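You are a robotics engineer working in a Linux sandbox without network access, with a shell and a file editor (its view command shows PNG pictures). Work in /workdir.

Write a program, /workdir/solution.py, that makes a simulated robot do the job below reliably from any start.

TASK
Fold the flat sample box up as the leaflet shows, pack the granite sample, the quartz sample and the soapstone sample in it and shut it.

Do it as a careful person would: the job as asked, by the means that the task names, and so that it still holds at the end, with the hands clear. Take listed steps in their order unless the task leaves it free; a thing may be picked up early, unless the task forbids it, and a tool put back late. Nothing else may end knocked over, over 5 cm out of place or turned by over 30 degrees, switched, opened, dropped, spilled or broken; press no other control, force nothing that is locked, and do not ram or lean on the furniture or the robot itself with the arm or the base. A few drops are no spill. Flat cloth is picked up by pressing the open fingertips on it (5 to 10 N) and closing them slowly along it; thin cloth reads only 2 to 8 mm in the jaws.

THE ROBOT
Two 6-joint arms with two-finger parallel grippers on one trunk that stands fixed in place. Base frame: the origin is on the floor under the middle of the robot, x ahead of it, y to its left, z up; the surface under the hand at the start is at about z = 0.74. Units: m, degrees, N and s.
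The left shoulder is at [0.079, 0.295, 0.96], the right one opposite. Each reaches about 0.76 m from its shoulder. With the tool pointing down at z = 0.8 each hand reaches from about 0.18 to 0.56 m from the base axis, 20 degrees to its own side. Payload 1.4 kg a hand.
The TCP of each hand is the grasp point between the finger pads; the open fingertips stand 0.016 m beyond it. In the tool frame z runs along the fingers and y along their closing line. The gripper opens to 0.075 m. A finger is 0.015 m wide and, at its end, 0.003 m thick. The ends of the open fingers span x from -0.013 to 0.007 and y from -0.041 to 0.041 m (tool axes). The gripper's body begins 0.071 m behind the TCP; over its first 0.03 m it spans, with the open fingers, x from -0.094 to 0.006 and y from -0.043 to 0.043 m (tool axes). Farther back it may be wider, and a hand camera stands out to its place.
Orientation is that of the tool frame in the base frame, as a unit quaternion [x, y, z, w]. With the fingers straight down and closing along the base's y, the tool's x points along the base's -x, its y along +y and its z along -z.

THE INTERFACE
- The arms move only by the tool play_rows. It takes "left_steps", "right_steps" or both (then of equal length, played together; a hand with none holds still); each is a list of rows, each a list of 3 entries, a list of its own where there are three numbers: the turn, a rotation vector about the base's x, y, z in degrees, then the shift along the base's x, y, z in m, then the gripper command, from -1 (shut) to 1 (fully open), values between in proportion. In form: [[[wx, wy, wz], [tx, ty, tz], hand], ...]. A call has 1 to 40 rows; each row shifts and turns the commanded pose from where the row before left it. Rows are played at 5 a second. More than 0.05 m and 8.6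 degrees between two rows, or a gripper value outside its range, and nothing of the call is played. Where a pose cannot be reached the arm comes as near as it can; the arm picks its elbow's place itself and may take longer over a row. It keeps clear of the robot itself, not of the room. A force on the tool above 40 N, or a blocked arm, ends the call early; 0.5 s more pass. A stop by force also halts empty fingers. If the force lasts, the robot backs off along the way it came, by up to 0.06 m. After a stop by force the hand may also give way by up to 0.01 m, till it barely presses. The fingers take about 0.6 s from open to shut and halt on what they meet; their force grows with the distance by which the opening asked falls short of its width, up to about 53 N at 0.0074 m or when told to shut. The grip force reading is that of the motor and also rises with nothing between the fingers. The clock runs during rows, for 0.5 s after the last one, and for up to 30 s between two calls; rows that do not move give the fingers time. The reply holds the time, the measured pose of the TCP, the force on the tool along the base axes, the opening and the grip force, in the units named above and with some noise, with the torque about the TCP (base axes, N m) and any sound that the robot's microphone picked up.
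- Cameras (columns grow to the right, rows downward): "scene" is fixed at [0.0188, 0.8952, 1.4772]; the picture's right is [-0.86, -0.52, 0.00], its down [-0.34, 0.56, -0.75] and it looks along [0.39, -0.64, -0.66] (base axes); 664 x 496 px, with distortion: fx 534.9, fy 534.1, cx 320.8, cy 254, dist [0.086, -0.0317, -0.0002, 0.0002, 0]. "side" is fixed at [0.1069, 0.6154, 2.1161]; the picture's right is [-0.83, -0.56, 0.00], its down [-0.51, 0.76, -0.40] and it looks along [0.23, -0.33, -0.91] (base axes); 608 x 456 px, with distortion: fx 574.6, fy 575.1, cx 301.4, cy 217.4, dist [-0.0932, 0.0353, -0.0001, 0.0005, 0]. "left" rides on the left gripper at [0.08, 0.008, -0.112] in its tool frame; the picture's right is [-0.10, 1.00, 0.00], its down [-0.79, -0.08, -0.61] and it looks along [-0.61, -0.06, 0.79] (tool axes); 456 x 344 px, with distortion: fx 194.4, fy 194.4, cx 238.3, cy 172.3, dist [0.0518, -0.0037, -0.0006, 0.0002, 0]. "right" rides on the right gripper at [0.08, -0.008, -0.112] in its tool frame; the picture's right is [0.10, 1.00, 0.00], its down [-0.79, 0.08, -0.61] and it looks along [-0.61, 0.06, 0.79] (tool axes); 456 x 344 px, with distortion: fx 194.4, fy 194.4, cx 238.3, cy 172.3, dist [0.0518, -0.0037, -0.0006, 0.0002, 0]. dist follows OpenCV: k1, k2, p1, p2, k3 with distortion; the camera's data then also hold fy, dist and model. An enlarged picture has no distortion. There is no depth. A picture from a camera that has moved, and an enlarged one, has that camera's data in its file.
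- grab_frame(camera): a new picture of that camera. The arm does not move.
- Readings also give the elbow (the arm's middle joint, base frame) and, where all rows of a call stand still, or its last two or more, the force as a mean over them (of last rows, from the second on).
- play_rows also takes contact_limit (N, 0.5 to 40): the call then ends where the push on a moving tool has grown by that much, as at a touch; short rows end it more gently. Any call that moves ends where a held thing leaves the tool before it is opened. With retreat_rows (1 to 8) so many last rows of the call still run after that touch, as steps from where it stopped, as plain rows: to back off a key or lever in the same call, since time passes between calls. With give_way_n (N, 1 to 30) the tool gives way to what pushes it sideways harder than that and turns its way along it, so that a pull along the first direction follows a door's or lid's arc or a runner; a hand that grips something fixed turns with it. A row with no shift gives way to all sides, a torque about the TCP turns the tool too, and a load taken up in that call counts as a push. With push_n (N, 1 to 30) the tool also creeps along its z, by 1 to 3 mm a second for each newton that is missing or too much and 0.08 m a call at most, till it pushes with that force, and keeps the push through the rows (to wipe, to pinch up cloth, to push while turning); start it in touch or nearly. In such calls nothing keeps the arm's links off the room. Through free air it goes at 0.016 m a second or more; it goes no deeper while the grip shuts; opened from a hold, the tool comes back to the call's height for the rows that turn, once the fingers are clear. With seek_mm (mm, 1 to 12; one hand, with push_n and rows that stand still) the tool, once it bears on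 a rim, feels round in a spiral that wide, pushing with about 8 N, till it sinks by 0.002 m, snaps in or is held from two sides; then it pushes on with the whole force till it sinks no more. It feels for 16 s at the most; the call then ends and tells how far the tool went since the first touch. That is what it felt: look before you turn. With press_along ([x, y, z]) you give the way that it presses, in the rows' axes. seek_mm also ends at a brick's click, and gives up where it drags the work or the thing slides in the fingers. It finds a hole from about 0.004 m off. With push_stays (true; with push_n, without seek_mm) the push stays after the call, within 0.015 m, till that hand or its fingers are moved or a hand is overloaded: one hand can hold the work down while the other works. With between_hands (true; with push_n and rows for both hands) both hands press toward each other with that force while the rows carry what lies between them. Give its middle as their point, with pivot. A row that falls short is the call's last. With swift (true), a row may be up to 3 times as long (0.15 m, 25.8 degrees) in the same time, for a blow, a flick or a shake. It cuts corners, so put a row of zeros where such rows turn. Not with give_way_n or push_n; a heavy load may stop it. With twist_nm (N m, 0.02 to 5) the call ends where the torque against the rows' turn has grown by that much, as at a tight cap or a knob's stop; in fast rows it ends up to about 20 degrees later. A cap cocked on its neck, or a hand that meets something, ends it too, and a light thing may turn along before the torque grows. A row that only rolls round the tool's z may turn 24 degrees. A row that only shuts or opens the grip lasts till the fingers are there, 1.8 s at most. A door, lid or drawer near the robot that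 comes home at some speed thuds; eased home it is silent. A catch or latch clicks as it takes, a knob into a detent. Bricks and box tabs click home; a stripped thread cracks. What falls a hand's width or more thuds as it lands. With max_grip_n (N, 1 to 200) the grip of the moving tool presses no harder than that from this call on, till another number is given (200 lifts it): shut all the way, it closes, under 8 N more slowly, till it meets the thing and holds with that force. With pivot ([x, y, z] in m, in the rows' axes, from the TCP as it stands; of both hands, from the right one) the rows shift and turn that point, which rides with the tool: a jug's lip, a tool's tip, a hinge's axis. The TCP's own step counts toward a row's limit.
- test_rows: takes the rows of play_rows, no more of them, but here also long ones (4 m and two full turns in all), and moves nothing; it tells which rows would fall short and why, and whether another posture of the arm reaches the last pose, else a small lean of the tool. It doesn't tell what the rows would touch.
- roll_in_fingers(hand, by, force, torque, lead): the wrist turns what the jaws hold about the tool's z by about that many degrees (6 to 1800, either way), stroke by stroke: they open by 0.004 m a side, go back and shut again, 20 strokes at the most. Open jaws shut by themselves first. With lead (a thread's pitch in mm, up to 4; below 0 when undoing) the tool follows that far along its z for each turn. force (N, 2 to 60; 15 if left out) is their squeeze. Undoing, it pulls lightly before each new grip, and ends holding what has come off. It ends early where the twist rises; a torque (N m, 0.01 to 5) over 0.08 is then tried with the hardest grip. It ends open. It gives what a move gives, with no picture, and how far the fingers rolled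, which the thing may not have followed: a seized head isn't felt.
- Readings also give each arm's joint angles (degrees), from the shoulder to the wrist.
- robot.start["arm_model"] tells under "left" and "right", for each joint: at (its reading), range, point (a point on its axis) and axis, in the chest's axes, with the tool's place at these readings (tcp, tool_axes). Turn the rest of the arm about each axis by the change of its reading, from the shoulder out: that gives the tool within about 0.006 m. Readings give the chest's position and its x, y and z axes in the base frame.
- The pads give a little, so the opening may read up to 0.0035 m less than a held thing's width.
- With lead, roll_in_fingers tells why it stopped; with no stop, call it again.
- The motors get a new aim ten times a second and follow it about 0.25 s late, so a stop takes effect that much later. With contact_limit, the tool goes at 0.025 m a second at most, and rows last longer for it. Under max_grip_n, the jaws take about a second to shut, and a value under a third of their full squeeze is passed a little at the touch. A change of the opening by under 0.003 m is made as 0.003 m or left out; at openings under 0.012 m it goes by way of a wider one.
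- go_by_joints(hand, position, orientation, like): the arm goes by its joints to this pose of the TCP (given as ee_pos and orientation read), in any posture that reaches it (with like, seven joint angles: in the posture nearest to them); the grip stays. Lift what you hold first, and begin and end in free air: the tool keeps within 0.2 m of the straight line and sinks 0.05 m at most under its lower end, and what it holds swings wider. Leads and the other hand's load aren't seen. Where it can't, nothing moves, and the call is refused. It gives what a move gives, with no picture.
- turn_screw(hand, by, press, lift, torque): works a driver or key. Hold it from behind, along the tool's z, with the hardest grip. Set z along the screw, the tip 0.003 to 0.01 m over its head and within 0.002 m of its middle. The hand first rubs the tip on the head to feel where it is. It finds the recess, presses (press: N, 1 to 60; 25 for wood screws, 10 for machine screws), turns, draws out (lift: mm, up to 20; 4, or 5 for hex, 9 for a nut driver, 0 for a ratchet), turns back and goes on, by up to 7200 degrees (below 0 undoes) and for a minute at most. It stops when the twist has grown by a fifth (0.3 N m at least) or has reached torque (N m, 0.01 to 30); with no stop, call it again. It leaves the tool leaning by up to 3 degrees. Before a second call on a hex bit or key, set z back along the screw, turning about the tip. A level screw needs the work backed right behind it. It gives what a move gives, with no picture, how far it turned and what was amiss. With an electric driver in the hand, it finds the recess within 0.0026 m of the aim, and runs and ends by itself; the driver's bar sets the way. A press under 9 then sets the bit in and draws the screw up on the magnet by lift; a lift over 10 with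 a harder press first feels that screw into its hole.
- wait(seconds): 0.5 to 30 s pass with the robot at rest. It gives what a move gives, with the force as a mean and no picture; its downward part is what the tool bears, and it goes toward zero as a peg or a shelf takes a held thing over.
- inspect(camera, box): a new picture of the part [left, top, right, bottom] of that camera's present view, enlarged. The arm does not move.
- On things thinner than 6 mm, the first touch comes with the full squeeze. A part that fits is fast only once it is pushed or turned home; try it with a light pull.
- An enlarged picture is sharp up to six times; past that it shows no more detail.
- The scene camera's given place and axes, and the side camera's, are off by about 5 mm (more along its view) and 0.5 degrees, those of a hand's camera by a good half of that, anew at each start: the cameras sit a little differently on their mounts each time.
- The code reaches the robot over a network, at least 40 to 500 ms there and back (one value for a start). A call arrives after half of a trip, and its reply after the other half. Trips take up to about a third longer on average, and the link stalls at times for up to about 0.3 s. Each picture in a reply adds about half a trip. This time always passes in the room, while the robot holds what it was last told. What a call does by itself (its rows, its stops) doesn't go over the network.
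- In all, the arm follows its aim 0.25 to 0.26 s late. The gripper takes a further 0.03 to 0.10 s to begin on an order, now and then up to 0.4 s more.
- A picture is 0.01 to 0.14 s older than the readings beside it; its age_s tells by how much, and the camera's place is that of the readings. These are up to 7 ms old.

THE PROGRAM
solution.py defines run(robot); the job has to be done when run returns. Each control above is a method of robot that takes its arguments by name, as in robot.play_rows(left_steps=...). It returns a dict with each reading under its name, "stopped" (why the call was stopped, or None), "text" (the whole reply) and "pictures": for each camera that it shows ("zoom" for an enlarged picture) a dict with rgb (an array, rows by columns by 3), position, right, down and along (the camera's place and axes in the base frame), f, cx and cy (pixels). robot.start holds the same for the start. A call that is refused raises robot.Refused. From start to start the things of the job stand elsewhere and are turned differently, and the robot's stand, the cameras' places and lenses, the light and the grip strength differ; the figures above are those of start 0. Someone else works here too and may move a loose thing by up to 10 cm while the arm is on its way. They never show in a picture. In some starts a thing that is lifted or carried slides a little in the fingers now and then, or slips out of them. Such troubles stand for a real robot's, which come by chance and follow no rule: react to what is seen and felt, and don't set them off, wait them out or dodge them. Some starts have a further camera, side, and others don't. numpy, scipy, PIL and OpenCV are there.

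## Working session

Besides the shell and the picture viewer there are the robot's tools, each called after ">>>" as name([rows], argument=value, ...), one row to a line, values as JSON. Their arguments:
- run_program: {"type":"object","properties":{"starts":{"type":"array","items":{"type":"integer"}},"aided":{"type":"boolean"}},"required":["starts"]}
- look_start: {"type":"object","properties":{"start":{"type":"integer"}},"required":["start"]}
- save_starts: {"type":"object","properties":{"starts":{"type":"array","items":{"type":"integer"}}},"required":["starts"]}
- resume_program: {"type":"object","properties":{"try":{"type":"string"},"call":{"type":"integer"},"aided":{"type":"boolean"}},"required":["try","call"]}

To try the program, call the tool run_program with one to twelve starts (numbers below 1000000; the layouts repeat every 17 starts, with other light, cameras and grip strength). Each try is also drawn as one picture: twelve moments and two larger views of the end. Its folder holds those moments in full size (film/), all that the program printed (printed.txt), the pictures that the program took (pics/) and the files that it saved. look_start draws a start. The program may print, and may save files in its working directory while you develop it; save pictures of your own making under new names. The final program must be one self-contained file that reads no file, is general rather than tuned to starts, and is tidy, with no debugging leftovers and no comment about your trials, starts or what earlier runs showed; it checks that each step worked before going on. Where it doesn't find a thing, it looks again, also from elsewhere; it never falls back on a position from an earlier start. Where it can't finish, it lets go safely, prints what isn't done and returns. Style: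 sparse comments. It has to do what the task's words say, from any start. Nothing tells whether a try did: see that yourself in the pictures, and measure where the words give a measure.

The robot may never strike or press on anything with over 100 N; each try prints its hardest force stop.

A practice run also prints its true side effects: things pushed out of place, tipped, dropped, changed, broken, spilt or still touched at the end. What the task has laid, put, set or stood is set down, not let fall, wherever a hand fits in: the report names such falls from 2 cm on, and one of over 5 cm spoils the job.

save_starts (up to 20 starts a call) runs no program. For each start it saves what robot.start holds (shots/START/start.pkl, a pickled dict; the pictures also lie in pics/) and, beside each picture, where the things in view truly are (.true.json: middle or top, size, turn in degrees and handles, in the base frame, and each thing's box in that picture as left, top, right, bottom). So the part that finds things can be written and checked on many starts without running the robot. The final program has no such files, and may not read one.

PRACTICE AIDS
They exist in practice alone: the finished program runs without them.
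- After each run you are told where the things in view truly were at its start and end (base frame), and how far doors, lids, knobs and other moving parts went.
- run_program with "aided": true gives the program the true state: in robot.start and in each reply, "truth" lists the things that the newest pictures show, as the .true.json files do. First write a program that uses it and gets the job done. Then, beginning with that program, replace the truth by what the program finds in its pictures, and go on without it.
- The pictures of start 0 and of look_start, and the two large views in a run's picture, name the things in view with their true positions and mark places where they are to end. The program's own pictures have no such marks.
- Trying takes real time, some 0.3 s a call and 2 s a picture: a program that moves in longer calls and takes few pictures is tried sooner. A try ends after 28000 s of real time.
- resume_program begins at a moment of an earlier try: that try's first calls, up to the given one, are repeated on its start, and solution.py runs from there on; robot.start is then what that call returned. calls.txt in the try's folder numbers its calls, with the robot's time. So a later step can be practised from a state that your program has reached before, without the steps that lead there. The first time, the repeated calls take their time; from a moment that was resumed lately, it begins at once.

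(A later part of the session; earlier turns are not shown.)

```bash
cd /workdir && diff /tmp/src_079/j_fold.py src/j_fold.py; cat mk.sh; cat dev/har.py dev/wrap.py
```

```text
4c4
<     return [{name: a} for a in range(0, 113, 4)]
---
>     return [{name: a} for a in range(-48 if name in EARS else 0, 113, 4)]
6a7
> PRY, ROWS = 16, 8
52c53
<             if goal >= full and lack < 25:
---
>             if goal >= full and reached > full - 10 and lack < 25:
67a69
>             pry_log(self, name, panel, lever, angle)  #dbg
69,75c71,76
<             self.jaws(name, 0, max_grip_n=14)
<             slack = hand.gap - lever.shape(rest)[1]
<             log('  slack %.1f sq %.0f' % (slack * 1000, hand.squeeze))  #dbg
<             while angle < goal - 4 and hand.gap > lever.shape(angle)[1] + max(slack, -.005) - .007:
<                 if not self.follow({name: [lever.bent(a, True) for a in angle + np.arange(1.5, 10, 1.5)]}, pace=.01):
<                     break
<                 angle += 9
---
>             self.jaws(name, 0, max_grip_n=PRY)
>             slack = max(hand.gap - lever.shape(rest)[1], -.005)
>             pry_log(self, name, panel, lever, angle)  #dbg
>             self.follow({name: [lever.bent(a, True) for a in np.linspace(rest, goal, ROWS + 1)[1:]]}, pace=.03, turn=8)
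>             angle = goal if hand.gap > lever.shape(goal)[1] + slack - .01 else rest
>             pry_log(self, name, panel, lever, angle)  #dbg
82d82
<                 log('   ', '%.0f %.0f' % (part[-1], angle), 'inset %.1f' % (lever.inset * 1000), 'true %.0f' % self.robot.angles()[panel])  #dbg
93c93
<         angles, best = (-30, 50, 105, 155), (-9, None, None)
---
>         best = -9, None, None
96a97
>                 angles = min(box.angle[name], 0) - 30, 50, 105, 155
121,122c122
<         self.travel('left', ear_ways(self.box, name, lean, [-35])[0].moved(Z * .055))
<         self.look('left')
---
>         self.travel('left', ear_ways(self.box, name, lean, [self.box.angle[name] - 32])[0].moved(Z * .055))
123a124
>         self.look('left', shapes=self.shapes)
126c127
<             first = max(box.angle[name], 0) - 35
---
>             first = box.angle[name] - 32
142c143
<         keys = ROLL[[1, 4, 7, 11]]
---
>         keys, options = ROLL[[0, 4, 7, 11]], []
144,145c145,148
<         options = [(abs(stance[0]) / 100, 'left', [front_way(box, stance, *LIFT[0])] + [roll_way(box, stance, *key) for key in keys],
<                     stance) for stance in itertools.product((0, 10, -10), (1, -1))]
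---
>         for stance in itertools.product((0, 10, -10, 15), (1, -1)):
>             ways = [front_way(box, stance, *LIFT[0])] + [roll_way(box, stance, *key) for key in keys]
>             ways[1] = ways[1].moved(Z * .025 - box.v * .015)
>             options.append((abs(stance[0]) / 100, 'left', ways, stance))
147,148c150,151
<         options = [(abs(prop[2] - 35) / 100, 'right', [prop_way(box, prop)], prop)
<                    for prop in itertools.product(SIDE, (.04, .05, .06), (25, 32, 38, 43), (1, -1))]
---
>         options = [(abs(prop[2] - 35) / 100 + prop[1] - .04, 'right', [prop_way(box, prop)], prop)
>                    for prop in itertools.product(SIDE, (.04, .052, .064, .074), (25, 32, 38, 43), (1, -1))]
214c217
<         self.glide('left', ways[0].moved(-toward * .025 + Z * .03))
---
>         self.glide('left', ways[0].moved(-toward * .018 + Z * .025))
250a254
>             self.land('left', lambda box: horn_way(box, -5, 12))
252d255
<             self.land('left', horn_way(box, -5, 12))
308a312
>         self.land('left', lambda box: horn_way(box, 42, 18))
310d313
<         self.land(*self.hold)
315c318
<         self.look('right', 'left')
---
>         self.look('right', loose=.3)
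#!/bin/bash
cd /workdir; (for f in src/*.py; do cat $f; echo; echo; done; cat dev/wrap.py dev/har.py -) > solution.py; python3 -m py_compile solution.py
WATCH=('front','top','inner','back','lid','flap','left front ear'); TRACE=set(); SAVE=False; FILM=set()
def truebox(B): return B.robot.T.get('flat sample box')
def lag(B,h):
    H=B.hands[h]; p,R=H.arm.fk(H.aim); return '%s lag %.0fmm %.0fdeg q%s'%(h[0],norm(p-H.pose[0])*1000,np.degrees(norm(rlog(R@H.pose[1].T))),fmt(np.degrees(H.aim-H.q),0))
def relax_log(B,h):
    H=B.hands[h]; k=abs(H.aim-H.q)/FRICTION
    if k.max()>5: log('   relax #%d'%B.robot.n,h,fmt(np.degrees(H.aim-H.q)))
def settle_log(B,h,way):
    m=(B.here(h).p-way.p)*1000
    if norm(m)>6: log('   settle #%d'%B.robot.n,sys._getframe(2).f_code.co_name,fmt(m))
def pry_log(B,h,panel,L,angle):
    if not VERBOSE: return
    H=B.hands[h]; w=B.here(h); e=[(w.p+w.R@fingertip(s*L.k,H.gap)-L.pivot) for s in(-1,1)]
    log('     pry %.0f true %.1f gap %.1f sq %.0f'%(angle,B.robot.angles()[panel],H.gap*1000,H.squeeze),'inner',fmt([e[0]@L.out*1000,e[0][2]*1000+1.5]),'outer',fmt([e[1]@L.out*1000,e[1][2]*1000+1.5]),'F',fmt([H.force@L.out,H.force[2]],0),'box',fmt(((np.array(truebox(B)['centre'])-B.box.p)@L.out*1000),1))
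def trace(B,h,i,miss,extra):
    if sys._getframe(2).f_code.co_name in TRACE:
        H=B.hands[h]; R=B.box.R; a=B.robot.angles()
        log('    ~',i,'miss',fmt(miss@R*1000),'gap %.1f sq %.0f'%(H.gap*1000,H.squeeze),'x',fmt(extra@R),short({n:a[n] for n in a if n in WATCH}),'box',fmt(((np.array(truebox(B)['centre'])-B.box.p)@R*1000)[:2],0))
def state(B,h,tag,*names):
    r=B.robot; H=B.hands[h]; box=B.box; a=r.angles()
    if any(w in tag for w in FILM): B.picture('scene',box.rim())
    log(tag,'#%d'%r.n,'tip',fmt((B.here(h).tip-box.p)@box.R*1000,0),'gap %.1f sq %.0f'%(H.gap*1000,H.squeeze),'F',fmt(H.force@box.R,0),' '.join('%.0f'%a[n] for n in names if n in a))
def log_stone(B,n,s):
    t=B.robot.T.get(n+' sample')
    if s is None or t is None: return log('  stone',n,s and '%.2f'%s.score,t and t['centre'])
    log('  stone',n,'%.2f'%s.score,'err',fmt((s.p-t['centre'])[:2]@rot(Z,s.yaw)[:2,:2]*1000,0),'%.0f'%wrap(s.yaw-t['yaw'],180),'true',fmt((np.array(t['centre'])-B.box.p)@B.box.R*1000,0),t.get('tilt'))
def log_stones(B,found):
    for n in TINTS: log_stone(B,n,B.stones.get(n))
def on_trouble(B,t):
    log('   at #%d'%B.robot.n,short(B.robot.angles()))
    if STRICT: raise SystemExit
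STRICT=False; VERBOSE=False
_update=World.update
def update(W,views,shapes=()):
    r=CUR.robot; before=(W.x.copy(),W.cov.copy()); ok=_update(W,views,shapes); t=truebox(CUR); box=W.box; a=r.angles(); share=W.share; sc=getattr(W,'scores',None)
    if SAVE and (shapes or not ok): dump((W.arms,before,[slim(v) for v in views],shapes,a,t),'look_%d.pkl'%r.n)
    off={n:box.angle[n]-a[n] for n in a if abs(box.angle[n]-a[n])>(5.5 if 'ear' not in n else 10) and not(n in('top','inner') and a.get('top',0)>60 and abs(box.angle['top']+box.angle['inner']-a['top']-a.get('inner',0))<12)}
    err=t and np.r_[(box.p-t['centre'])[:2]*1000,wrap(box.yaw-t['yaw'])]
    new=set(off)-getattr(r,'off',set()) if 'off' in r.__dict__ else off; r.off=set(off)
    if (shapes and (VERBOSE or sc[1]>sc[0]+7)) or new or not ok or share<.4 or (t and norm(err)>10):
        log('  look #%d'%r.n,''.join(v.name[:2] for v in views),'%.2f'%share,fmt(err,0) if t else '',' '.join('%.0f/%.0f'%(box.angle[n],a.get(n,-99)) for n in (shapes[0] if shapes else ())),('sc %.0f %.0f %s'%(sc[0],sc[1],fmt(list(sc[2].values()),0)) if shapes else ''),('OFF '+short(off)) if off else '')
    return ok
def slim(v):
    import copy; v=copy.copy(v); v.light=v.warmth=None; return v
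World.update=update
_hinit=Hand.__init__
def drive(robot,resume=None,first=0,last=99,prep=None):
    global CUR
    t0=time.time(); robot=Proxy(robot)
    CUR=B=restore(robot,*resume) if resume else Job(robot)
    if prep: prep(B)
    try:
        for i,(what,*step) in list(enumerate(B.steps()))[first:last+1]:
            B.attempt(*step)
            if 'steps' not in B.__dict__: checkpoint(B,'%d %s (%.0fs)'%(i,what,time.time()-t0))
        print('DONE')
    except Trouble as t: log('GAVE UP',t); print('GAVE UP',t)
    except SystemExit: print('STRICT')
    except Exception: log(traceback.format_exc()); print('CRASH')
    t=truebox(B); log('end',short(robot.angles()))


# ================================================================ development harness
import pickle, glob, sys, io, traceback, time
np.set_printoptions(precision=4,suppress=True,linewidth=200)
LOG=open('log.txt','w')
def log(*a): print(*a,file=LOG,flush=True)
def fmt(v,n=1): return '['+' '.join('%.*f'%(n,x) for x in np.ravel(v))+']'
TRUE_NAME={'flap':'lid flap','front':'front wall','top':'wall top','inner':'inner wall','back':'back wall','left':'left side','right':'right side','left wing':'left lid wing','right wing':'right lid wing'}
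class Proxy:
    def __init__(s,robot):
        s.r=robot; s.start=robot.start; s.Refused=robot.Refused; s.n=0; s.T={}; s.fresh={}; s.clock=0; s.note(robot.start)
    def note(s,r):
        if 'truth' in r:
            s.fresh={t['name'].replace('flat sample box ',''):t for t in r['truth']}; s.T.update(s.fresh)
        s.clock=r.get('clock',getattr(s,'clock',0))
    def __getattr__(s,name):
        if name.startswith('_'): raise AttributeError(name)
        def f(**k):
            s.n+=1; r=getattr(s.r,name)(**k); s.note(r)
            odd={a:b for a,b in r.items() if a not in s.start and a not in('truth','pictures') and not any(w in a for w in('stops so far','stopped','allow a turn','taken','times;','mean force','mean_force'))}
            if r.get('stopped') or odd: log('   #%d'%s.n,name,'STOP' if r.get('stopped') else '',str(r.get('stopped') or '')[:160],str(odd)[:260])
            for line in r.get('text','').split('\n'):
                if any(w in line.lower() for w in ('click','sound','heard','thud','crack','snap')): log('   #%d'%s.n,'SOUND',line[:200])
            return r
        return f
    def angles(s): return {n:s.T[TRUE_NAME.get(n,n)]['now'] for n in NAMES[1:] if 'now' in s.T.get(TRUE_NAME.get(n,n),{})}
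def short(d): return ' '.join('%s=%.0f'%(''.join(w[0] for w in n.split()) if ' ' in n else n,a) for n,a in d.items() if abs(a)>.9)
class _P(pickle.Pickler):
    def persistent_id(s,o):
        if isinstance(o,Proxy): return 'robot'
        if isinstance(o,type) and globals().get(o.__name__) is o and o.__name__ not in('Rotation','cKDTree'): return o.__name__
    def reducer_override(s,o):
        c=type(o)
        if not isinstance(o,(type,Proxy)) and globals().get(c.__name__) is c and hasattr(o,'__dict__') and c.__name__ not in('Rotation','cKDTree'):
            import copyreg; return copyreg._reconstructor,(c,object,None),o.__dict__
        return NotImplemented
class _U(pickle.Unpickler):
    def persistent_load(s,i): return s.robot if i=='robot' else globals()[i]
def checkpoint(B,tag):
    r=B.robot; _P(open('ck_%d.pkl'%r.n,'wb')).dump((B,r.n,r.T,list(r.start))); log('== checkpoint',tag,'call',r.n,'t',r.clock,'|',short(r.angles()))
def restore(robot,run,n):
    u=_U(open(glob.glob('/workdir/runs/%s*/ck_%d.pkl'%(run,n))[0],'rb')); u.robot=robot
    B,robot.n,T,keys=u.load(); robot.T={**T,**robot.T}; robot.start={**dict.fromkeys(keys),**robot.start}; return B
def dump(o,name): _P(open(name,'wb')).dump(o)
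```

```bash
cd /workdir && cat src/a_geom.py src/b_arm.py src/c_card.py
```

```text
"""Fold the flat sample box, pack the three stone samples and shut it."""
import copy
import itertools
import re

import cv2
import numpy as np
from scipy import ndimage
from scipy.sparse import csgraph, csr_matrix
from scipy.spatial.distance import cdist
from scipy.spatial.transform import Rotation

X, Y, Z = np.eye(3)
TABLE = 0.74
SIDE = {'left': -1, 'right': 1}
OTHER = {'left': 'right', 'right': 'left'}


class Trouble(Exception):
    pass


def unit(v):
    v = np.asarray(v, float)
    return v / np.linalg.norm(v, axis=-1, keepdims=True)


def norm(v):
    return np.linalg.norm(v, axis=-1)


def sin(deg):
    return np.sin(np.radians(deg))


def cos(deg):
    return np.cos(np.radians(deg))


def wrap(deg, period=360):
    return (deg + period / 2) % period - period / 2


def rexp(v):
    x, y, z = v
    a = max(np.sqrt(x * x + y * y + z * z), 1e-9)
    K = np.array([[0, -z, y], [z, 0, -x], [-y, x, 0]]) / a
    return np.eye(3) + np.sin(a) * K + (1 - np.cos(a)) * K @ K


def rlog(R):
    return Rotation.from_matrix(R).as_rotvec()


def rot(axis, deg):
    return rexp(unit(axis) * np.radians(deg))


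def frame(z, y):
    z = unit(z)
    y = unit(y - z * (y @ z))
    return np.c_[np.cross(y, z), y, z]


def grid(*axes):
    return np.array(list(itertools.product(*axes)), float)


def inside(poly, P):
    a, b = poly, np.roll(poly, -1, 0)
    x, y = P[:, :1], P[:, 1:2]
    cut = a[:, 0] + (b[:, 0] - a[:, 0]) * (y - a[:, 1]) / (b[:, 1] - a[:, 1] + 1e-12)
    return (((a[:, 1] > y) != (b[:, 1] > y)) & (x < cut)).sum(1) % 2 == 1


DOWN = frame(-Z, Y)


# ---------------------------------------------------------------- arm model

SERVO = np.array([80., 80., 80., 10., 10., 10.])                # N m / rad
GEAR = np.radians([.12, .12, .12, .5, .5, .5])                  # rad / N m, unseen by the motors
PLAY = np.radians([.2, .04, .02, .05, .1, .05])
FRICTION = np.radians([.25, .78, .55, .43, .42, .41])
TIP = 0.016


def hand_blocks(opening):
    """Convex blocks of the gripper in the tool frame, eight corners each."""
    def block(*levels):
        return np.vstack([grid(xs, ys, [z]) for z, xs, ys in levels]) / 1000
    g = opening * 500
    blocks = []
    for s in (1, -1):
        end = (16, (-7, 7), (s * g, s * (g + 3)))
        waist = (-12, (-30, 7), (s * g, s * (g + 7)))
        root = (-58, (-80, 7), (s * g, s * (g + 23)))
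        rack = [(z, (-95, 7), (s * (g - 42), s * (g + 24))) for z in (-58, -72)]
        blocks += [block(end, waist), block(waist, root), block(*rack)]
    blocks.append(block(*[(z, (-94, 7), (-48, 48)) for z in (-71, -90)]))
    blocks.append(block(*[(z, (-74, -14), (-30, 30)) for z in (-90, -195)]))
    blocks.append(block((-92, (-14, 102), (-26, 26)), (-140, (-14, 102), (-26, 26))))
    return blocks


def finger_distance(Q, opening):
    """Rough distance of points in the tool frame from the fingers."""
    x, y, z = Q.T
    width, thickness = (np.interp(z, (-.058, -.012, TIP), size) for size in ((.08, .03, .007), (.023, .007, .003)))
    y = abs(y) - opening / 2
    return np.max([z - TIP, -.06 - z, x - .007, .7 * (-x - width), y - thickness, -y], 0)


def cloud(blocks, spacing=.03):
    points = []
    for b in blocks:
        sizes = [norm(b[4] - b[0]), norm(b[6] - b[4]), norm(b[5] - b[4])]
        w = grid(*[np.linspace(0, 1, int(s / spacing) + 2) for s in sizes])
        w = w[((w == 0) | (w == 1)).any(1)]
        points.append(np.where(grid(*[(0, 1)] * 3)[None], w[:, None], 1 - w[:, None]).prod(2) @ b)
    return np.vstack(points)


SHUT_CLOUD = cloud(hand_blocks(0))
CLOUD_SPREAD = (cloud(hand_blocks(.05)) - SHUT_CLOUD) / .05


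class Arm:
    """Base turn, three pitch joints, wrist yaw and roll."""
    HOME = np.radians([0, 0, 90, 0, 90, 0])

    def __init__(self, start, hand):
        model = start['arm_model'][hand]
        self.joints = [i for i, a in enumerate(model['axis']) if norm(a) > .5]
        chest, origin = np.array(start['chest axes']).T, np.array(start['chest position'])
        self.limits = np.radians(model['range'])[self.joints]
        self.zero = np.radians(model['at'])[self.joints]
        self.points = np.array(model['point'])[self.joints] @ chest.T + origin
        self.axes = unit(np.array(model['axis'])[self.joints]) @ chest.T
        self.p0, self.R0 = chest @ model['tcp'] + origin, chest @ np.array(model['tool_axes']).T
        p, R, P, A = self.chain(self.HOME)
        p[1] = P[:, 1] = P[0, 1]
        self.zero, self.p0, self.R0, self.points, self.axes = self.HOME, p, np.round(R), P, np.round(A)
        self.wrist = self.R0.T @ (np.array([P[4, 0], P[0, 1], P[3, 2]]) - p)
        fore = P[3] - P[2]
        self.lengths = P[2, 2] - P[1, 2], norm(fore), P[4, 0] - P[3, 0]
        self.kink = np.arctan2(fore[2], fore[0])

    def chain(self, q):
        R, t, P, A = np.eye(3), np.zeros(3), [], []
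        for p, a, d in zip(self.points, self.axes, q - self.zero):
            P.append(R @ p + t)
            A.append(R @ a)
            Q = rexp(a * d)
            t, R = R @ (p - Q @ p) + t, R @ Q
        return R @ self.p0 + t, R @ self.R0, np.array(P), np.array(A)

    def fk(self, q):
        return self.chain(q)[:2]

    def ik(self, p, R):
        """Joint angles and the margin (degrees) to the nearest limit, negative when out of reach."""
        l1, l2, l3 = self.lengths
        W, z = p + R @ self.wrist, R[:, 2]
        d = W - self.points[0]
        r = unit([d[0], d[1], 0])
        yaw = np.arcsin(np.clip(z[1] * r[0] - z[0] * r[1], -1, 1))
        pitch = (np.arctan2(-z[2], z @ r) + np.pi / 2) % (2 * np.pi) - np.pi / 2
        a = d @ r - (self.points[1, 0] - self.points[0, 0]) - l3 * np.cos(pitch)
        b = W[2] - self.points[1, 2] + l3 * np.sin(pitch)
        c = (a * a + b * b - l1 * l1 - l2 * l2) / (2 * l1 * l2)
        elbow = np.arccos(np.clip(c, -1, 1))
        q2 = np.arctan2(a, b) - np.arctan2(l2 * np.sin(elbow), l1 + l2 * np.cos(elbow))
        q3 = elbow + self.kink
        n = r * np.sin(pitch) + Z * np.cos(pitch)
        roll = np.arctan2(n @ R[:, 1], -n @ R[:, 0])
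        q = np.array([np.arctan2(r[1], r[0]) * self.axes[0, 2], q2, q3, pitch - q2 - q3 + np.pi / 2,
                      np.pi / 2 + yaw * self.axes[4, 2], roll * self.axes[5, 0]])
        return q, self.margin(q) if c < 1 else min(self.margin(q), 100 * (.92 - c))

    def margin(self, q):
        return np.degrees(min((q - self.limits[:, 0]).min(), (self.limits[:, 1] - q).min(), (q[2] - self.kink - .25) / 2))

    def torque(self, q, pushes):
        """Joint torques for forces that the tool puts on the world, each at a point of the tool."""
        p, R, P, A = self.chain(q)
        return sum(((np.cross(p + R @ at - P, force) * A).sum(1) for at, force in pushes), np.zeros(6))

    def sag(self, q):
        p, R, P, A = self.chain(q)
        W = p + R @ self.wrist
        centres = np.array([P[0], (P[1] + P[2]) / 2, (P[2] + P[3]) / 2, (P[3] + P[4]) / 2, W, W + R @ [.01, 0, .07]])
        weights = np.array([0, 6, 10, 4.5, 4, 7.5])
        moments = np.cumsum((centres * weights[:, None])[::-1], 0)[::-1] - P * np.cumsum(weights[::-1])[::-1, None]
        return GEAR * (moments[:, 0] * A[:, 1] - moments[:, 1] * A[:, 0])

    def link_blocks(self, q):
        p, R, P, A = self.chain(q)
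        W = p + R @ self.wrist
        blocks = []
        for a, b, across, r in ((P[1], P[2], A[1], .045), (P[2], P[3], A[1], .042), (P[3], P[4], A[1], .036),
                                (W, W + A[4] * .09, A[1], .034)):
            e = frame(b - a, across)
            blocks.append(np.vstack([c + grid((-r, r), (-r, r), [0]) @ e.T for c in (a, b)]))
        return blocks

    def link_balls(self, q):
        p, R, P, A = self.chain(q)
        W, base = p + R @ self.wrist, np.r_[P[0, :2], .9]
        links = ((base, P[1], .06, 2), (P[1], P[2], .05, 6), (P[2], P[3], .045, 6), (P[3], P[4], .04, 3),
                 (W, W + A[4] * .07, .038, 3))
        return (np.vstack([np.linspace(a, b, n) for a, b, _, n in links]),
                np.concatenate([np.full(n, r) for _, _, r, n in links]))
# ---------------------------------------------------------------- the blank
# Box frame: u to the right, v toward the lid, origin under the middle of the floor panel.

THICK = 0.003


def cut_pattern():
    def both(half):
        return half + [(-u, v) for u, v in half[::-1]]
    panels = {
        'floor': ('', (0, 0), (1, 0), both([(96.2, -81.5), (96.2, 81.5)])),
        'front': ('floor', (0, -81.5), (-1, 0), both([(97.7, -125.3), (97.7, -87), (96.2, -81.5)])),
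        'top': ('front', (0, -125.3), (-1, 0), both([(93.5, -131.3), (93.5, -125.3)])),
        'inner': ('top', (0, -131.3), (-1, 0),
                  both([(35.5, -173), (38.6, -176), (68.2, -176), (71.3, -173), (90.3, -173), (93.5, -131.3)])),
        'back': ('floor', (0, 81.5), (1, 0), both([(96.2, 81.5), (96.2, 125)])),
        'lid': ('back', (0, 125), (1, 0), both([(92.4, 125), (92.4, 277)])),
        'flap': ('lid', (0, 277), (1, 0), both([(87.3, 277), (75, 311)]))}
    for name, s in SIDE.items():
        for part, parent, pivot, axis, outline in (
                ('', 'floor', (96.2, 0), (0, -s), [(96.2, -78.6), (139, -78.6), (139, 78.6), (96.2, 78.6)]),
                (' front ear', name, (118.5, -78.6), (-1, 0),
                 [(100, -134.3), (127, -134.3), (137, -115), (137, -78.6), (100, -78.6)]),
                (' back ear', name, (118.5, 78.6), (1, 0),
                 [(99.8, 78.6), (137, 78.6), (137, 108), (127, 127.7), (99.8, 127.7)]),
                (' wing', 'lid', (92.4, 205), (0, -s),
                 [(92.4, 130.8), (99.5, 132.3), (105, 135.9), (112, 143.3), (119.4, 154.5), (126.4, 168),
                  (126.4, 256), (92.4, 270)])):
            panels[name + part] = parent, (s * pivot[0], pivot[1]), axis, [(s * u, v) for u, v in outline][::s]
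    names = list(panels)
    parent, pivot, axis, outline = zip(*panels.values())
    return (names, [names.index(p) if p else -1 for p in parent], np.c_[np.array(pivot) / 1000, np.zeros(len(names))],
            np.c_[np.array(axis), np.zeros(len(names))], [np.array(o) / 1000 for o in outline])


NAMES, PARENT, PIVOT, AXIS, OUTLINE = cut_pattern()
PANEL = {name: i for i, name in enumerate(NAMES)}
SLOTS = [np.array([(s * 34.5, -78), (s * 34.5, -73), (s * 71.7, -73), (s * 71.7, -78)][::s]) / 1000 for s in (1, -1)]
LOW, HIGH = (np.array([np.r_[end(o, 0), 0] for o in OUTLINE]) for end in (np.min, np.max))
CARRIED_BY = np.eye(len(NAMES))
for _i in range(1, len(NAMES)):
    CARRIED_BY[_i] += CARRIED_BY[PARENT[_i]]


def rim_pieces(length=.011):
    """Short pieces of all panel borders: panel, middle, outward normal, half length, hinge (0 for a cut edge)."""
    pieces = []
    for i, outline in enumerate(OUTLINE):
        for poly in [outline] + (SLOTS if i == 0 else []):
            for a, b in zip(poly, np.roll(poly, -1, 0)):
                span = norm(b - a)
                n, t = round(span / length), (b - a) / span
                for k in range(n):
                    p, out = a + (b - a) * (k + .5) / n, np.array([t[1], -t[0]])
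                    mates = [max(i, j) for j in range(len(NAMES)) if (PARENT[j] == i or PARENT[i] == j)
                             and inside(OUTLINE[j], (p + out * .0005)[None])[0]]
                    pieces.append((i, np.r_[p, 0], np.r_[out, 0], .4 * span / n, max(mates, default=0)))
    return [np.array(column) for column in zip(*pieces)]


def face_points(spacing=.028, inset=.005):
    """Points spread over the panels: panel and place."""
    points = []
    for i, outline in enumerate(OUTLINE):
        spans = zip(LOW[i, :2] + inset, HIGH[i, :2] - inset)
        P = grid(*[np.linspace(a, b, round((b - a) / spacing) + 1) for a, b in spans], [0])
        points += [(i, p) for p in P[inside(outline, P)]]
    return [np.array(column) for column in zip(*points)]


RIM_PANEL, RIM_POINT, RIM_NORMAL, RIM_HALF, RIM_HINGE = rim_pieces()
FACE_PANEL, FACE_POINT = face_points()


class Box:
    """The card in one state: position (3), tilt (2), yaw and the fold angles, in radians."""

    def __init__(self, state):
        self.state = np.array(state)
        self.p, self.yaw = self.state[:3], np.degrees(state[5])
        self.R = rexp([state[3], state[4], 0]) @ rexp(Z * state[5])
        self.u, self.v, self.up = self.R.T
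        self.angle = dict(zip(NAMES[1:], np.degrees(state[6:])))
        Rs, ts = [self.R], [self.p + self.up * THICK / 2]
        for i in range(1, len(NAMES)):
            R, Q = Rs[PARENT[i]], rexp(AXIS[i] * state[5 + i])
            Rs.append(R @ Q)
            ts.append(ts[PARENT[i]] + R @ (PIVOT[i] - Q @ PIVOT[i]))
        self.Rs, self.ts = np.array(Rs), np.array(ts)
        self.pivots = np.einsum('nij,nj->ni', self.Rs, PIVOT) + self.ts
        self.axes = np.einsum('nij,nj->ni', self.Rs, AXIS)

    def at(self, u, v, z=0.):
        return self.p + self.R @ [u, v, z]

    def on(self, name, u, v, z=0.):
        """A point of the flat pattern as its panel now stands."""
        return self.Rs[PANEL[name]] @ [u, v, z] + self.ts[PANEL[name]]

    def hinge(self, name):
        """Middle and axis of a crease, and the way its panel points when flat."""
        i = PANEL[name]
        return self.pivots[i], self.axes[i], np.cross(self.Rs[PARENT[i]][:, 2], self.axes[i])

    def folded(self, angles):
        state = self.state.copy()
        for name, deg in angles.items():
            state[5 + PANEL[name]] = np.radians(deg)
        return Box(state)

    def placed(self, p, yaw):
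        return Box(np.r_[p[:2], self.state[2:5], np.radians(yaw), self.state[6:]])

    def faces(self):
        return np.einsum('nij,nj->ni', self.Rs[FACE_PANEL], FACE_POINT) + self.ts[FACE_PANEL]

    def rim(self):
        return np.einsum('nij,nj->ni', self.Rs[RIM_PANEL], RIM_POINT) + self.ts[RIM_PANEL]

    def depth(self, eye, rays):
        """Distance along unit rays to the first panel that they meet."""
        nearest = np.full(len(rays), np.inf)
        for R, t, outline in zip(self.Rs, self.ts, OUTLINE):
            e, d = (eye - t) @ R, rays @ R
            s = (np.sign(e[2]) * THICK / 2 - e[2]) / (d[:, 2] + 1e-12)
            flat = e[:2] + d[:, :2] * s[:, None]
            k = np.flatnonzero((s > 0) & (s < nearest) & (flat > outline.min(0)).all(1) & (flat < outline.max(0)).all(1))
            k = k[inside(outline, flat[k])]
            nearest[k] = s[k]
        return nearest

    def distance(self, P):
        """Distances from the points to the card."""
        Q = (P - self.ts[:, None]) @ self.Rs
        beside = np.maximum(np.maximum(LOW[:, None] - Q, Q - HIGH[:, None]), 0)
        return np.sqrt((beside ** 2).sum(2).min(0)) - THICK / 2
```

```bash
cd /workdir && cat src/f_motion.py src/g_plan.py src/h_work.py
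```

```text
# ---------------------------------------------------------------- motion

OPEN = 0.075
STAND = 0.165               # how near even a command may come to the robot's stand
STRAIN = np.radians(16)     # a joint that trails its command by much more counts as blocked


def fingertip(side, gap, x=0.):
    """Inner corner of a fingertip in the tool frame."""
    return np.array([x, side * gap / 2, TIP])


class Way:
    """A true pose of the tool, with its opening and the pushes that it is to give."""

    def __init__(self, R, point, at=(0, 0, 0), gap=None, pushes=()):
        self.R, self.p, self.gap, self.pushes = R, point - R @ at, gap, pushes

    def moved(self, shift, gap=None):
        return Way(self.R, self.p + shift, gap=self.gap if gap is None else gap)

    def pushing(self, at, force):
        return Way(self.R, self.p, gap=self.gap, pushes=[*self.pushes, (at, force)])

    def eased(self, share):
        return Way(self.R, self.p, gap=self.gap, pushes=[(at, force * share) for at, force in self.pushes])

    @property
    def tip(self):
        return self.p + self.R[:, 2] * TIP


class Hand:
    """Turns true poses into commands for a soft arm, and its readings into joint angles."""

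    def __init__(self, start, name):
        self.name, self.arm = name, Arm(start, name)
        self.lead, self.load, self.asked = np.zeros(6), np.zeros(6), OPEN
        self.read(start)
        self.halt()
        camera = View(start['pictures'][name])
        p, R = self.pose
        self.mount = R.T @ (camera.p - p), R.T @ camera.R

    def read(self, reply):
        if self.name + '_ee_pos' in reply:
            R = Rotation.from_quat(reply[self.name + '_orientation']).as_matrix()
            self.pose = np.array(reply[self.name + '_ee_pos']), R
            self.q = (self.arm.ik(*self.pose)[0] + np.radians(reply[self.name + '_joint angles'])[self.arm.joints]) / 2
            self.gap, self.squeeze = reply[self.name + '_opening'], reply[self.name + '_gripper_force']
            self.force = np.array(reply[self.name + '_contact_force'])

    def halt(self, aim=None):
        self.aim, self.goal, self.trim = self.q if aim is None else aim, self.q, np.zeros(6)
        self.load = SERVO * (self.aim - self.q)

    def relax(self):
        """At rest in free air, the command can be no farther from the readings than friction allows."""
        self.aim = self.q + np.clip(self.aim - self.q, -2 * FRICTION, 2 * FRICTION)

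    @property
    def posture(self):
        lag = self.goal - self.q
        load = self.load + SERVO * (lag - np.clip(lag, -FRICTION / 2, FRICTION / 2))
        return self.q + self.arm.sag(self.q) - PLAY * self.lead - GEAR * load

    def strain(self, q, pushes, gap):
        """Joint torques for the pushes, and the share of them that can be asked for."""
        if not pushes:
            return np.zeros(6), 1
        load = self.arm.torque(q, pushes)
        share = 1 / max(1, abs(load / SERVO).max() / STRAIN)
        while share > .3:
            p, R = self.arm.fk(q + share * load / SERVO)
            if ((SHUT_CLOUD + CLOUD_SPREAD * gap) @ R[0]).min() + p[0] > STAND + .005:
                break
            share -= .04
        return load, share

    def command(self, q, pushes=(), gap=None):
        self.load = np.multiply(*self.strain(q, pushes, max(gap or 0, self.gap)))
        goal = q - self.arm.sag(q) + GEAR * self.load
        self.lead = np.clip(self.lead + (goal - self.goal) / np.radians(.15), -1, 1)
        self.goal = goal
        return goal + self.load / SERVO + (.9 * FRICTION + PLAY) * self.lead + self.trim

    def step(self, q):
        (p0, R0), (p1, R1) = self.arm.fk(self.aim), self.arm.fk(q)
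        self.aim = q
        return np.degrees(rlog(R1 @ R0.T)), p1 - p0


class Body:
    """The robot's two hands and its cameras."""

    def __init__(self, robot):
        self.robot = robot
        self.hands = {name: Hand(robot.start, name) for name in SIDE}
        self.fixed = {name: View(picture) for name, picture in robot.start['pictures'].items() if name not in SIDE}
        self.world = World({n: h.arm for n, h in self.hands.items()}, {n: h.posture for n, h in self.hands.items()})
        self.tables, self.jammed = {}, False

    def call(self, control, **arguments):
        reply = getattr(self.robot, control)(**arguments)
        for hand in self.hands.values():
            hand.read(reply)
        return reply

    def here(self, name):
        hand = self.hands[name]
        p, R = self.world.tool(name, hand.posture)
        return Way(R, p, gap=hand.asked)

    def play(self, aims, pace=.02, turn=6., **options):
        """Play joint aims and openings, as many for each hand; tells whether all were played."""
        rows, passed = {name: [] for name in aims}, {name: [(self.hands[name].aim, self.hands[name].asked)] for name in aims}
        for row in zip(*aims.values()):
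            moves = [self.hands[name].step(q) for name, (q, _) in zip(aims, row)]
            n = int(max(max(norm(w) / turn, norm(d) / pace) for w, d in moves)) + 1
            for name, (q, gap), (w, d) in zip(aims, row, moves):
                hand = self.hands[name]
                gaps = np.linspace(hand.asked, hand.asked if gap is None else np.clip(gap, 0, OPEN), n + 1)[1:]
                rows[name] += [[(w / n).tolist(), (d / n).tolist(), float(2 * g / OPEN - 1)] for g in gaps]
                passed[name] += zip(np.linspace(passed[name][-1][0], q, n + 1)[1:], gaps)
                hand.asked = gaps[-1]
        total = len(next(iter(rows.values())))
        for part in np.array_split(np.arange(total), (total + 39) // 40):
            reply = self.call('play_rows', **{name + '_steps': rows[name][part[0]:part[-1] + 1] for name in rows}, **options)
            self.jammed = bool(reply['stopped']) and 'left the tool' not in reply['stopped']
            short = {key.split()[0]: str(reply[key]) for key in reply if 'out of reach' in key}
            if reply['stopped'] or short:
                last = re.search(r'row (\d+)', reply['stopped'] or ' '.join(short.values()))
                i = part[0] + (min(int(last[1]), len(part)) if last else len(part))
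                for name in rows:
                    (before, _), (aim, self.hands[name].asked) = passed[name][i - 1:i + 1]
                    self.hands[name].halt((before + aim) / 2 if name in short else aim)
                for name in SIDE if reply['stopped'] else ():
                    self.hands[name].halt()
                return False
        return True

    def follow(self, paths, **options):
        aims = {}
        for name, ways in paths.items():
            aims[name] = []
            for way in ways:
                q, margin = self.world.joints(name, way.p, way.R)
                if margin < -3:
                    raise Trouble('the %s hand cannot reach its work' % name)
                aims[name].append((q, way))
        return self.play({name: [(self.hands[name].command(q, way.pushes, way.gap), way.gap) for q, way in aims[name]]
                          for name in aims}, **options)

    def glide(self, name, way, step=.012, **options):
        """Move on a straight line, easing the pushes in."""
        here = self.here(name)
        w = rlog(way.R @ here.R.T)
        n = int(max(norm(way.p - here.p) / step, norm(w) / .1)) + 1
        ways = [Way(rexp(w * t) @ here.R, here.p + (way.p - here.p) * t, gap=way.gap, pushes=way.pushes)
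                for t in np.linspace(0, 1, n + 1)[1:]]
        return self.follow({name: ways}, **options)

    def settle(self, name, way, tolerance=.0008):
        """Work the friction's lag out of a pose in free air."""
        hand = self.hands[name]
        self.glide(name, way)
        settle_log(self, name, way)  #dbg
        if self.here(name).p[2] > way.p[2] + .012:
            raise Trouble('the %s hand has come down on something' % name)
        for _ in range(3):
            here = self.here(name)
            if norm(here.p - way.p) + .05 * norm(rlog(here.R @ way.R.T)) < tolerance:
                break
            miss = self.world.joints(name, way.p, way.R)[0] - hand.posture
            off = abs(miss) > np.radians(.07)
            stuck = off & (miss * hand.lead > 0)
            hand.trim += np.clip(miss, -.02, .02) * np.where(stuck, 1, .5 * off)
            hand.lead = np.where(off, np.sign(miss), hand.lead)
            self.follow({name: [way]})

    def jaws(self, name, gap, rows=1, **options):
        return self.play({name: [(self.hands[name].aim, gap)] * rows}, **options)

    def view(self, name, picture):
        view = View(picture)
        view.name, view.table = name, self.tables.get(name, view.table)
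        view.mount = self.hands[name].mount if name in SIDE else (self.fixed[name].p, self.fixed[name].R)
        view.postures = {n: (h.posture, h.gap) for n, h in self.hands.items()}
        return self.world.aim(view)

    def picture(self, name, around=None):
        """A picture of a camera, enlarged to the given points if there are any."""
        if around is None:
            return self.view(name, self.call('grab_frame', camera=name)['pictures'][name])
        camera = self.fixed[name]
        uv = camera.project(around)
        low, high = np.clip(uv.min(0) - 12, 0, camera.size - 60), np.clip(uv.max(0) + 12, 60, camera.size)
        reply = self.call('inspect', camera=name, box=[int(v) for v in np.r_[low, np.maximum(high, low + 60)]])
        return self.view(name, reply['pictures']['zoom'])
# ---------------------------------------------------------------- clearance and travel

def raised(q, by):
    return q - np.radians(by) * np.array([0, 1, .3, -1.3 if q[3] + np.radians(by) < 1.2 else 0, 0, 0])


class Planner(Body):
    """Keeps the arms off the table, the card, the other things and each other."""

    def solid(self, name, q, gap):
        p, R = self.world.tool(name, q)
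        centres, radii = self.hands[name].arm.link_balls(q)
        points = (SHUT_CLOUD + CLOUD_SPREAD * gap) @ R.T + p
        return np.vstack([points, centres]), np.r_[np.zeros(len(points)), radii]

    def standing(self, name):
        return self.solid(name, self.hands[name].posture, self.hands[name].gap)

    def clearance(self, solid, box, other=None, working=False):
        """Least distance to anything; the fingers of a working hand may touch the card and the table."""
        P, r = solid
        n = len(SHUT_CLOUD)
        body = np.r_[SHUT_CLOUD[:, 2] < -.05 if working else np.ones(n, bool), np.ones(len(P) - n, bool)]
        card = box.distance(P[body]) - r[body]
        moving = np.r_[:n, n + 8:len(P)]
        mount = norm(np.maximum(P[moving][:, ::2] - [STAND - .005, .89], 0)) - r[moving]
        things = np.where(body, self.room.distance(P), self.room.distance(P, tall=True)) - r
        least = min(card.min(), (P[body, 2] - r[body]).min() - TABLE, mount.min(), things.min(),
                    (cdist(P[:n], P[n:n + 6]) - r[n:n + 6]).min())
        if other is not None:
            least = min(least, (cdist(P, other[0]) - r[:, None] - other[1]).min() - .025)
        return least

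    def rate(self, name, ways, boxes, other=None, enough=-9.):
        """How comfortably a hand can take these poses: 1 is ample, below 0 it cannot."""
        joints = [self.world.joints(name, way.p, way.R) for way in ways]
        worth = min(1., min(margin for _, margin in joints) / 12)
        for (q, _), way, box in zip(joints, ways, itertools.cycle(boxes)):
            if worth > enough:
                worth = min(worth, self.clearance(self.solid(name, q, way.gap), box, other, True) / .015,
                            self.hands[name].strain(q, way.pushes, way.gap)[1] * 2.5 - 1)
        return worth

    def travel(self, name, way):
        """Go through free air, by way of higher poses where the direct way is not clear."""
        hand, box, other = self.hands[name], self.world.box, self.standing(OTHER[name])
        gap = max(hand.gap, hand.asked if way.gap is None else way.gap)
        ends = [hand.posture, self.world.joints(name, way.p, way.R)[0]]

        def free(q):
            return self.clearance(self.solid(name, q, gap), box, other)

        def between(stops):
            return [a + (b - a) * t for a, b in zip(stops, stops[1:])
                    for t in np.linspace(0, 1, int(abs(b - a).max() / .08) + 2)[1:]]

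        routes = [ends] + [[ends[0], raised(ends[0], a), raised(ends[1], b), ends[1]]
                           for a, b in ((6, 6), (12, 12), (4, 20), (20, 4), (20, 20), (30, 30), (42, 42))]
        for base in (ends[0][0], ends[1][0], (ends[0][0] + ends[1][0]) / 2):
            for roll in (ends[0][5], ends[1][5]):
                high = np.r_[base, np.radians([-10, 85, 55, 90]), roll]
                routes.append([ends[0], raised(ends[0], 15), high, raised(ends[1], 15), ends[1]])
        floor = [free(q) - .003 for q in ends]
        best = None
        for route in routes:
            qs = between(route)
            spare = min(free(q) - min(.025, *[f + .04 * abs(q - e).max() for f, e in zip(floor, ends)]) for q in qs)
            if best is None or spare > best[0]:
                best = spare, qs
            if spare > 0:
                break
        if best[0] < -.02:
            raise Trouble('the %s hand finds no free way' % name)
        if not self.play({name: [(hand.command(q), way.gap) for q in best[1]]}, pace=.04, turn=8):
            raise Trouble('the %s hand was stopped on its way' % name)
        relax_log(self, name)  #dbg
        hand.relax()
# ---------------------------------------------------------------- skills

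NEAR, FAR = (0, 95, 75), (10, 85, 65)
PARKING = {'left': -62, 'right': -10}


def keyed(keys, steps):
    """Rows that lead from the first key through the others, with so many steps for each stretch."""
    keys = np.array(keys, float)
    return [a + (b - a) * t for a, b, n in zip(keys, keys[1:], itertools.cycle(steps)) for t in np.linspace(0, 1, n + 1)[1:]]


def foremost(R, along):
    """The point of the shut fingertips that leads in a direction."""
    w = np.clip(R.T @ along / .1, -1, 1)
    return np.array([.007 * w[0], .003 * w[1], TIP])


class Worker(Planner):
    """Looking, choosing a stance, pinning the card with one hand and working on it with the other."""

    def __init__(self, robot):
        super().__init__(robot)
        self.hold = None        # the hand that pins the card, and its pose
        self.shapes = ()        # the shapes that the fold in hand may have been left in

    @property
    def box(self):
        return self.world.box

    def pictures(self, cameras, around):
        return [self.picture(c, None if c in SIDE else around) for c in cameras if c in SIDE or c in self.fixed]

    def look(self, *cameras, loose=1., shapes=()):
        """Correct the estimate by new pictures; where they do not fit it, the fixed cameras are asked too."""
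        around = np.vstack([self.box.folded(shape).rim() for shape in [{}, *shapes[::7]]])
        views = self.pictures(cameras, around)
        self.world.disturb(.003 * loose, 1.2 * loose)
        if not self.world.update(views, shapes):
            views += self.pictures(set(self.fixed) - set(cameras), around)
            if not self.world.update(views, shapes):
                raise Trouble('the box is not where it was')
        return views

    def expect(self, angles, doubt):
        for name, angle in angles.items():
            self.world.expect(name, angle, doubt)

    def check(self, cameras, expected, doubt=5):
        """See how the fold in hand has turned out."""
        self.expect(expected, doubt)
        self.look(*cameras, loose=1.7, shapes=self.shapes)

    def lookout(self, name, turn, pitch=NEAR):
        p, R = self.world.tool(name, np.radians([turn, *pitch, 90, 0]))
        return Way(R, p)

    def parked(self, name):
        return self.solid(name, np.radians([PARKING[name], *NEAR, 90, 0]), OPEN)

    def park(self, name):
        way = self.lookout(name, PARKING[name])
        if norm(self.here(name).p - way.p) > .03:
            self.travel(name, way)

    def withdraw(self, name, shift=.06 * Z):
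        """Take a hand out of touch, as far as it can reach."""
        self.hands[name].trim *= 0
        here = self.here(name)
        for share in (1, .75, .5, .25):
            if self.world.joints(name, here.p + shift * share, here.R)[1] > 1:
                return self.glide(name, here.moved(shift * share), step=.02)
        hand = self.hands[name]
        return self.play({name: [(hand.command(raised(hand.posture, 6)), None)]})

    def choose(self, options, boxes, other=None):
        """The best of the options (cost, hand, ways, stance): its worth, hand, stance and ways."""
        best = -9, None, None, None
        for cost, name, ways, stance in sorted(options, key=lambda option: option[0]):
            if 1 - cost > best[0]:
                worth = self.rate(name, ways, boxes, other or self.parked(OTHER[name]), best[0] + cost) - cost
                if worth > best[0]:
                    best = worth, name, stance, ways
        return best

    def swept(self, name, ways):
        solids = [self.solid(name, self.world.joints(name, way.p, way.R)[0], way.gap) for way in ways]
        P, r = (np.concatenate(column) for column in zip(*solids))
        kept = np.unique(np.c_[np.round(P / .02), r], axis=0, return_index=True)[1]
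        return P[kept], r[kept]

    def plan_hold(self, name, box, spots, leans, gap, force, other):
        """The best way of pinning the flat card at one of the spots: its worth and the pose."""
        rim = box.rim()
        upright, options = rim[rim[:, 2] > TABLE + .012], []
        for (u, v), lean, heading, k in itertools.product(spots, leans, range(0, 360, 20), (1, -1)):
            d = np.array([cos(heading), sin(heading), 0])
            if d @ unit(box.at(u, v) - self.hands[name].arm.points[0]) < .3:
                continue
            z, across = d * sin(lean) - Z * cos(lean), np.cross(Z, d)
            for y in [across] if gap else [across, np.cross(z, across)]:
                R = frame(z, k * y)
                at = foremost(R, -Z)
                way = Way(R, box.at(u, v, THICK), at=at, gap=gap, pushes=[(at, -Z * force)])
                room = finger_distance((upright - way.p) @ R, gap).min() / .015
                options.append((lean / 300 + max(0, 1 - room), name, [way], way))
        worth, _, way, _ = self.choose(options, [box], other)
        return worth, way

    def land(self, name, way_on):
        """Set the fingertips down on their spot of the box before they push, and again if they are seen off it."""
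        offset = np.zeros(3)
        for tolerance in (.0025, .003, .0035, .005):
            way = way_on(self.box)
            self.settle(name, way.moved(offset + Z * .005), .001)
            self.follow({name: [way.moved(offset + Z * z) for z in (.003, .001, -.001, -.002)]
                         + [way.eased(share) for share in (.15, .4, .7, 1, 1)]}, pace=.01)
            log('   landed', fmt((way.tip - self.here(name).tip) @ self.box.R * 1000))  #dbg
            self.look(name, loose=.3)
            miss = way_on(self.box).tip - self.here(name).tip
            log('     seen', fmt(miss @ self.box.R * 1000))  #dbg
            if abs(miss @ self.box.v) < tolerance:
                return
            offset += .5 * np.clip(miss, -.006, .006) * (X + Y)
            self.follow({name: [way.eased(.3), way.moved(Z * .008)]})
            self.hands[name].trim *= 0
        raise Trouble('the %s hand finds no footing' % name)

    def pin(self, name, way):
        self.travel(name, way.moved(Z * .05))
        self.look(name)
        self.glide(name, way.moved(Z * .008))
        self.follow({name: [way.moved(0 * Z), way, way]}, pace=.01)
        self.hold = name, way

    def unpin(self):
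        if self.hold:
            (name, way), self.hold = self.hold, None
            self.follow({name: [way.moved(0 * Z)]})
            self.withdraw(name)
            self.park(name)

    def work(self, name, ways, **options):
        """Follow the ways while the other hand, if it pins the card, takes up their pushes."""
        paths = {name: ways}
        if self.hold:
            holder, pin = self.hold
            paths[holder] = [pin.pushing(pin.pushes[0][0], -.5 * sum(f for _, f in way.pushes) * (X + Y)) for way in ways]
        if not self.follow(paths, **options) and self.jammed:
            raise Trouble('the %s hand met too much resistance' % name)

    def stroke(self, name, ways, every=2, most=3., gain=.5, pace=.01):
        """Work along the ways, pushing harder where the fingertips fall behind."""
        hand, extra = self.hands[name], np.zeros(3)
        for i in range(0, len(ways), every):
            part = [way.pushing(Z * TIP, extra) for way in ways[i:i + every]]
            self.work(name, part, pace=pace)
            miss = part[-1].tip - self.here(name).tip
            trace(self, name, i, miss, extra)  #dbg
            p, R, P, A = hand.arm.chain(hand.q)
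            J = np.cross(A, p + R @ Z * TIP - P)
            extra = extra + gain * np.linalg.solve(J.T @ (J / SERVO[:, None]), miss)
            extra *= min(1, most / max(norm(extra), 1e-9))

    def set_down(self, name):
        """Lower what a hand holds until it rests."""
        here = self.here(name)
        depth = max(here.tip[2] - TABLE, 0)
        self.follow({name: [here.moved(-Z * z) for z in np.arange(0, depth + .004, .004)]}, contact_limit=12)

    def let_go(self):
        """Stop pushing, open, back off and park both hands from wherever they are."""
        self.hold = None
        order = sorted(SIDE, key=lambda name: -self.here(name).p[2])
        for stage, name in itertools.product(range(2), order):
            hand = self.hands[name]
            hand.trim *= 0
            try:
                if stage == 0:
                    if hand.asked < .03 < hand.gap and hand.squeeze > 25:
                        self.set_down(name)
                    self.play({name: [(hand.command(hand.posture), hand.gap + .012)] * 3}, max_grip_n=200)
                    continue
                if self.clearance(self.standing(name), self.box) < .03:
                    self.withdraw(name, -self.here(name).R[:, 2] * .03)
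                    self.withdraw(name)
                self.park(name)
            except (Trouble, self.robot.Refused) as trouble:
                log('   let go:', trouble)  #dbg
                continue
```

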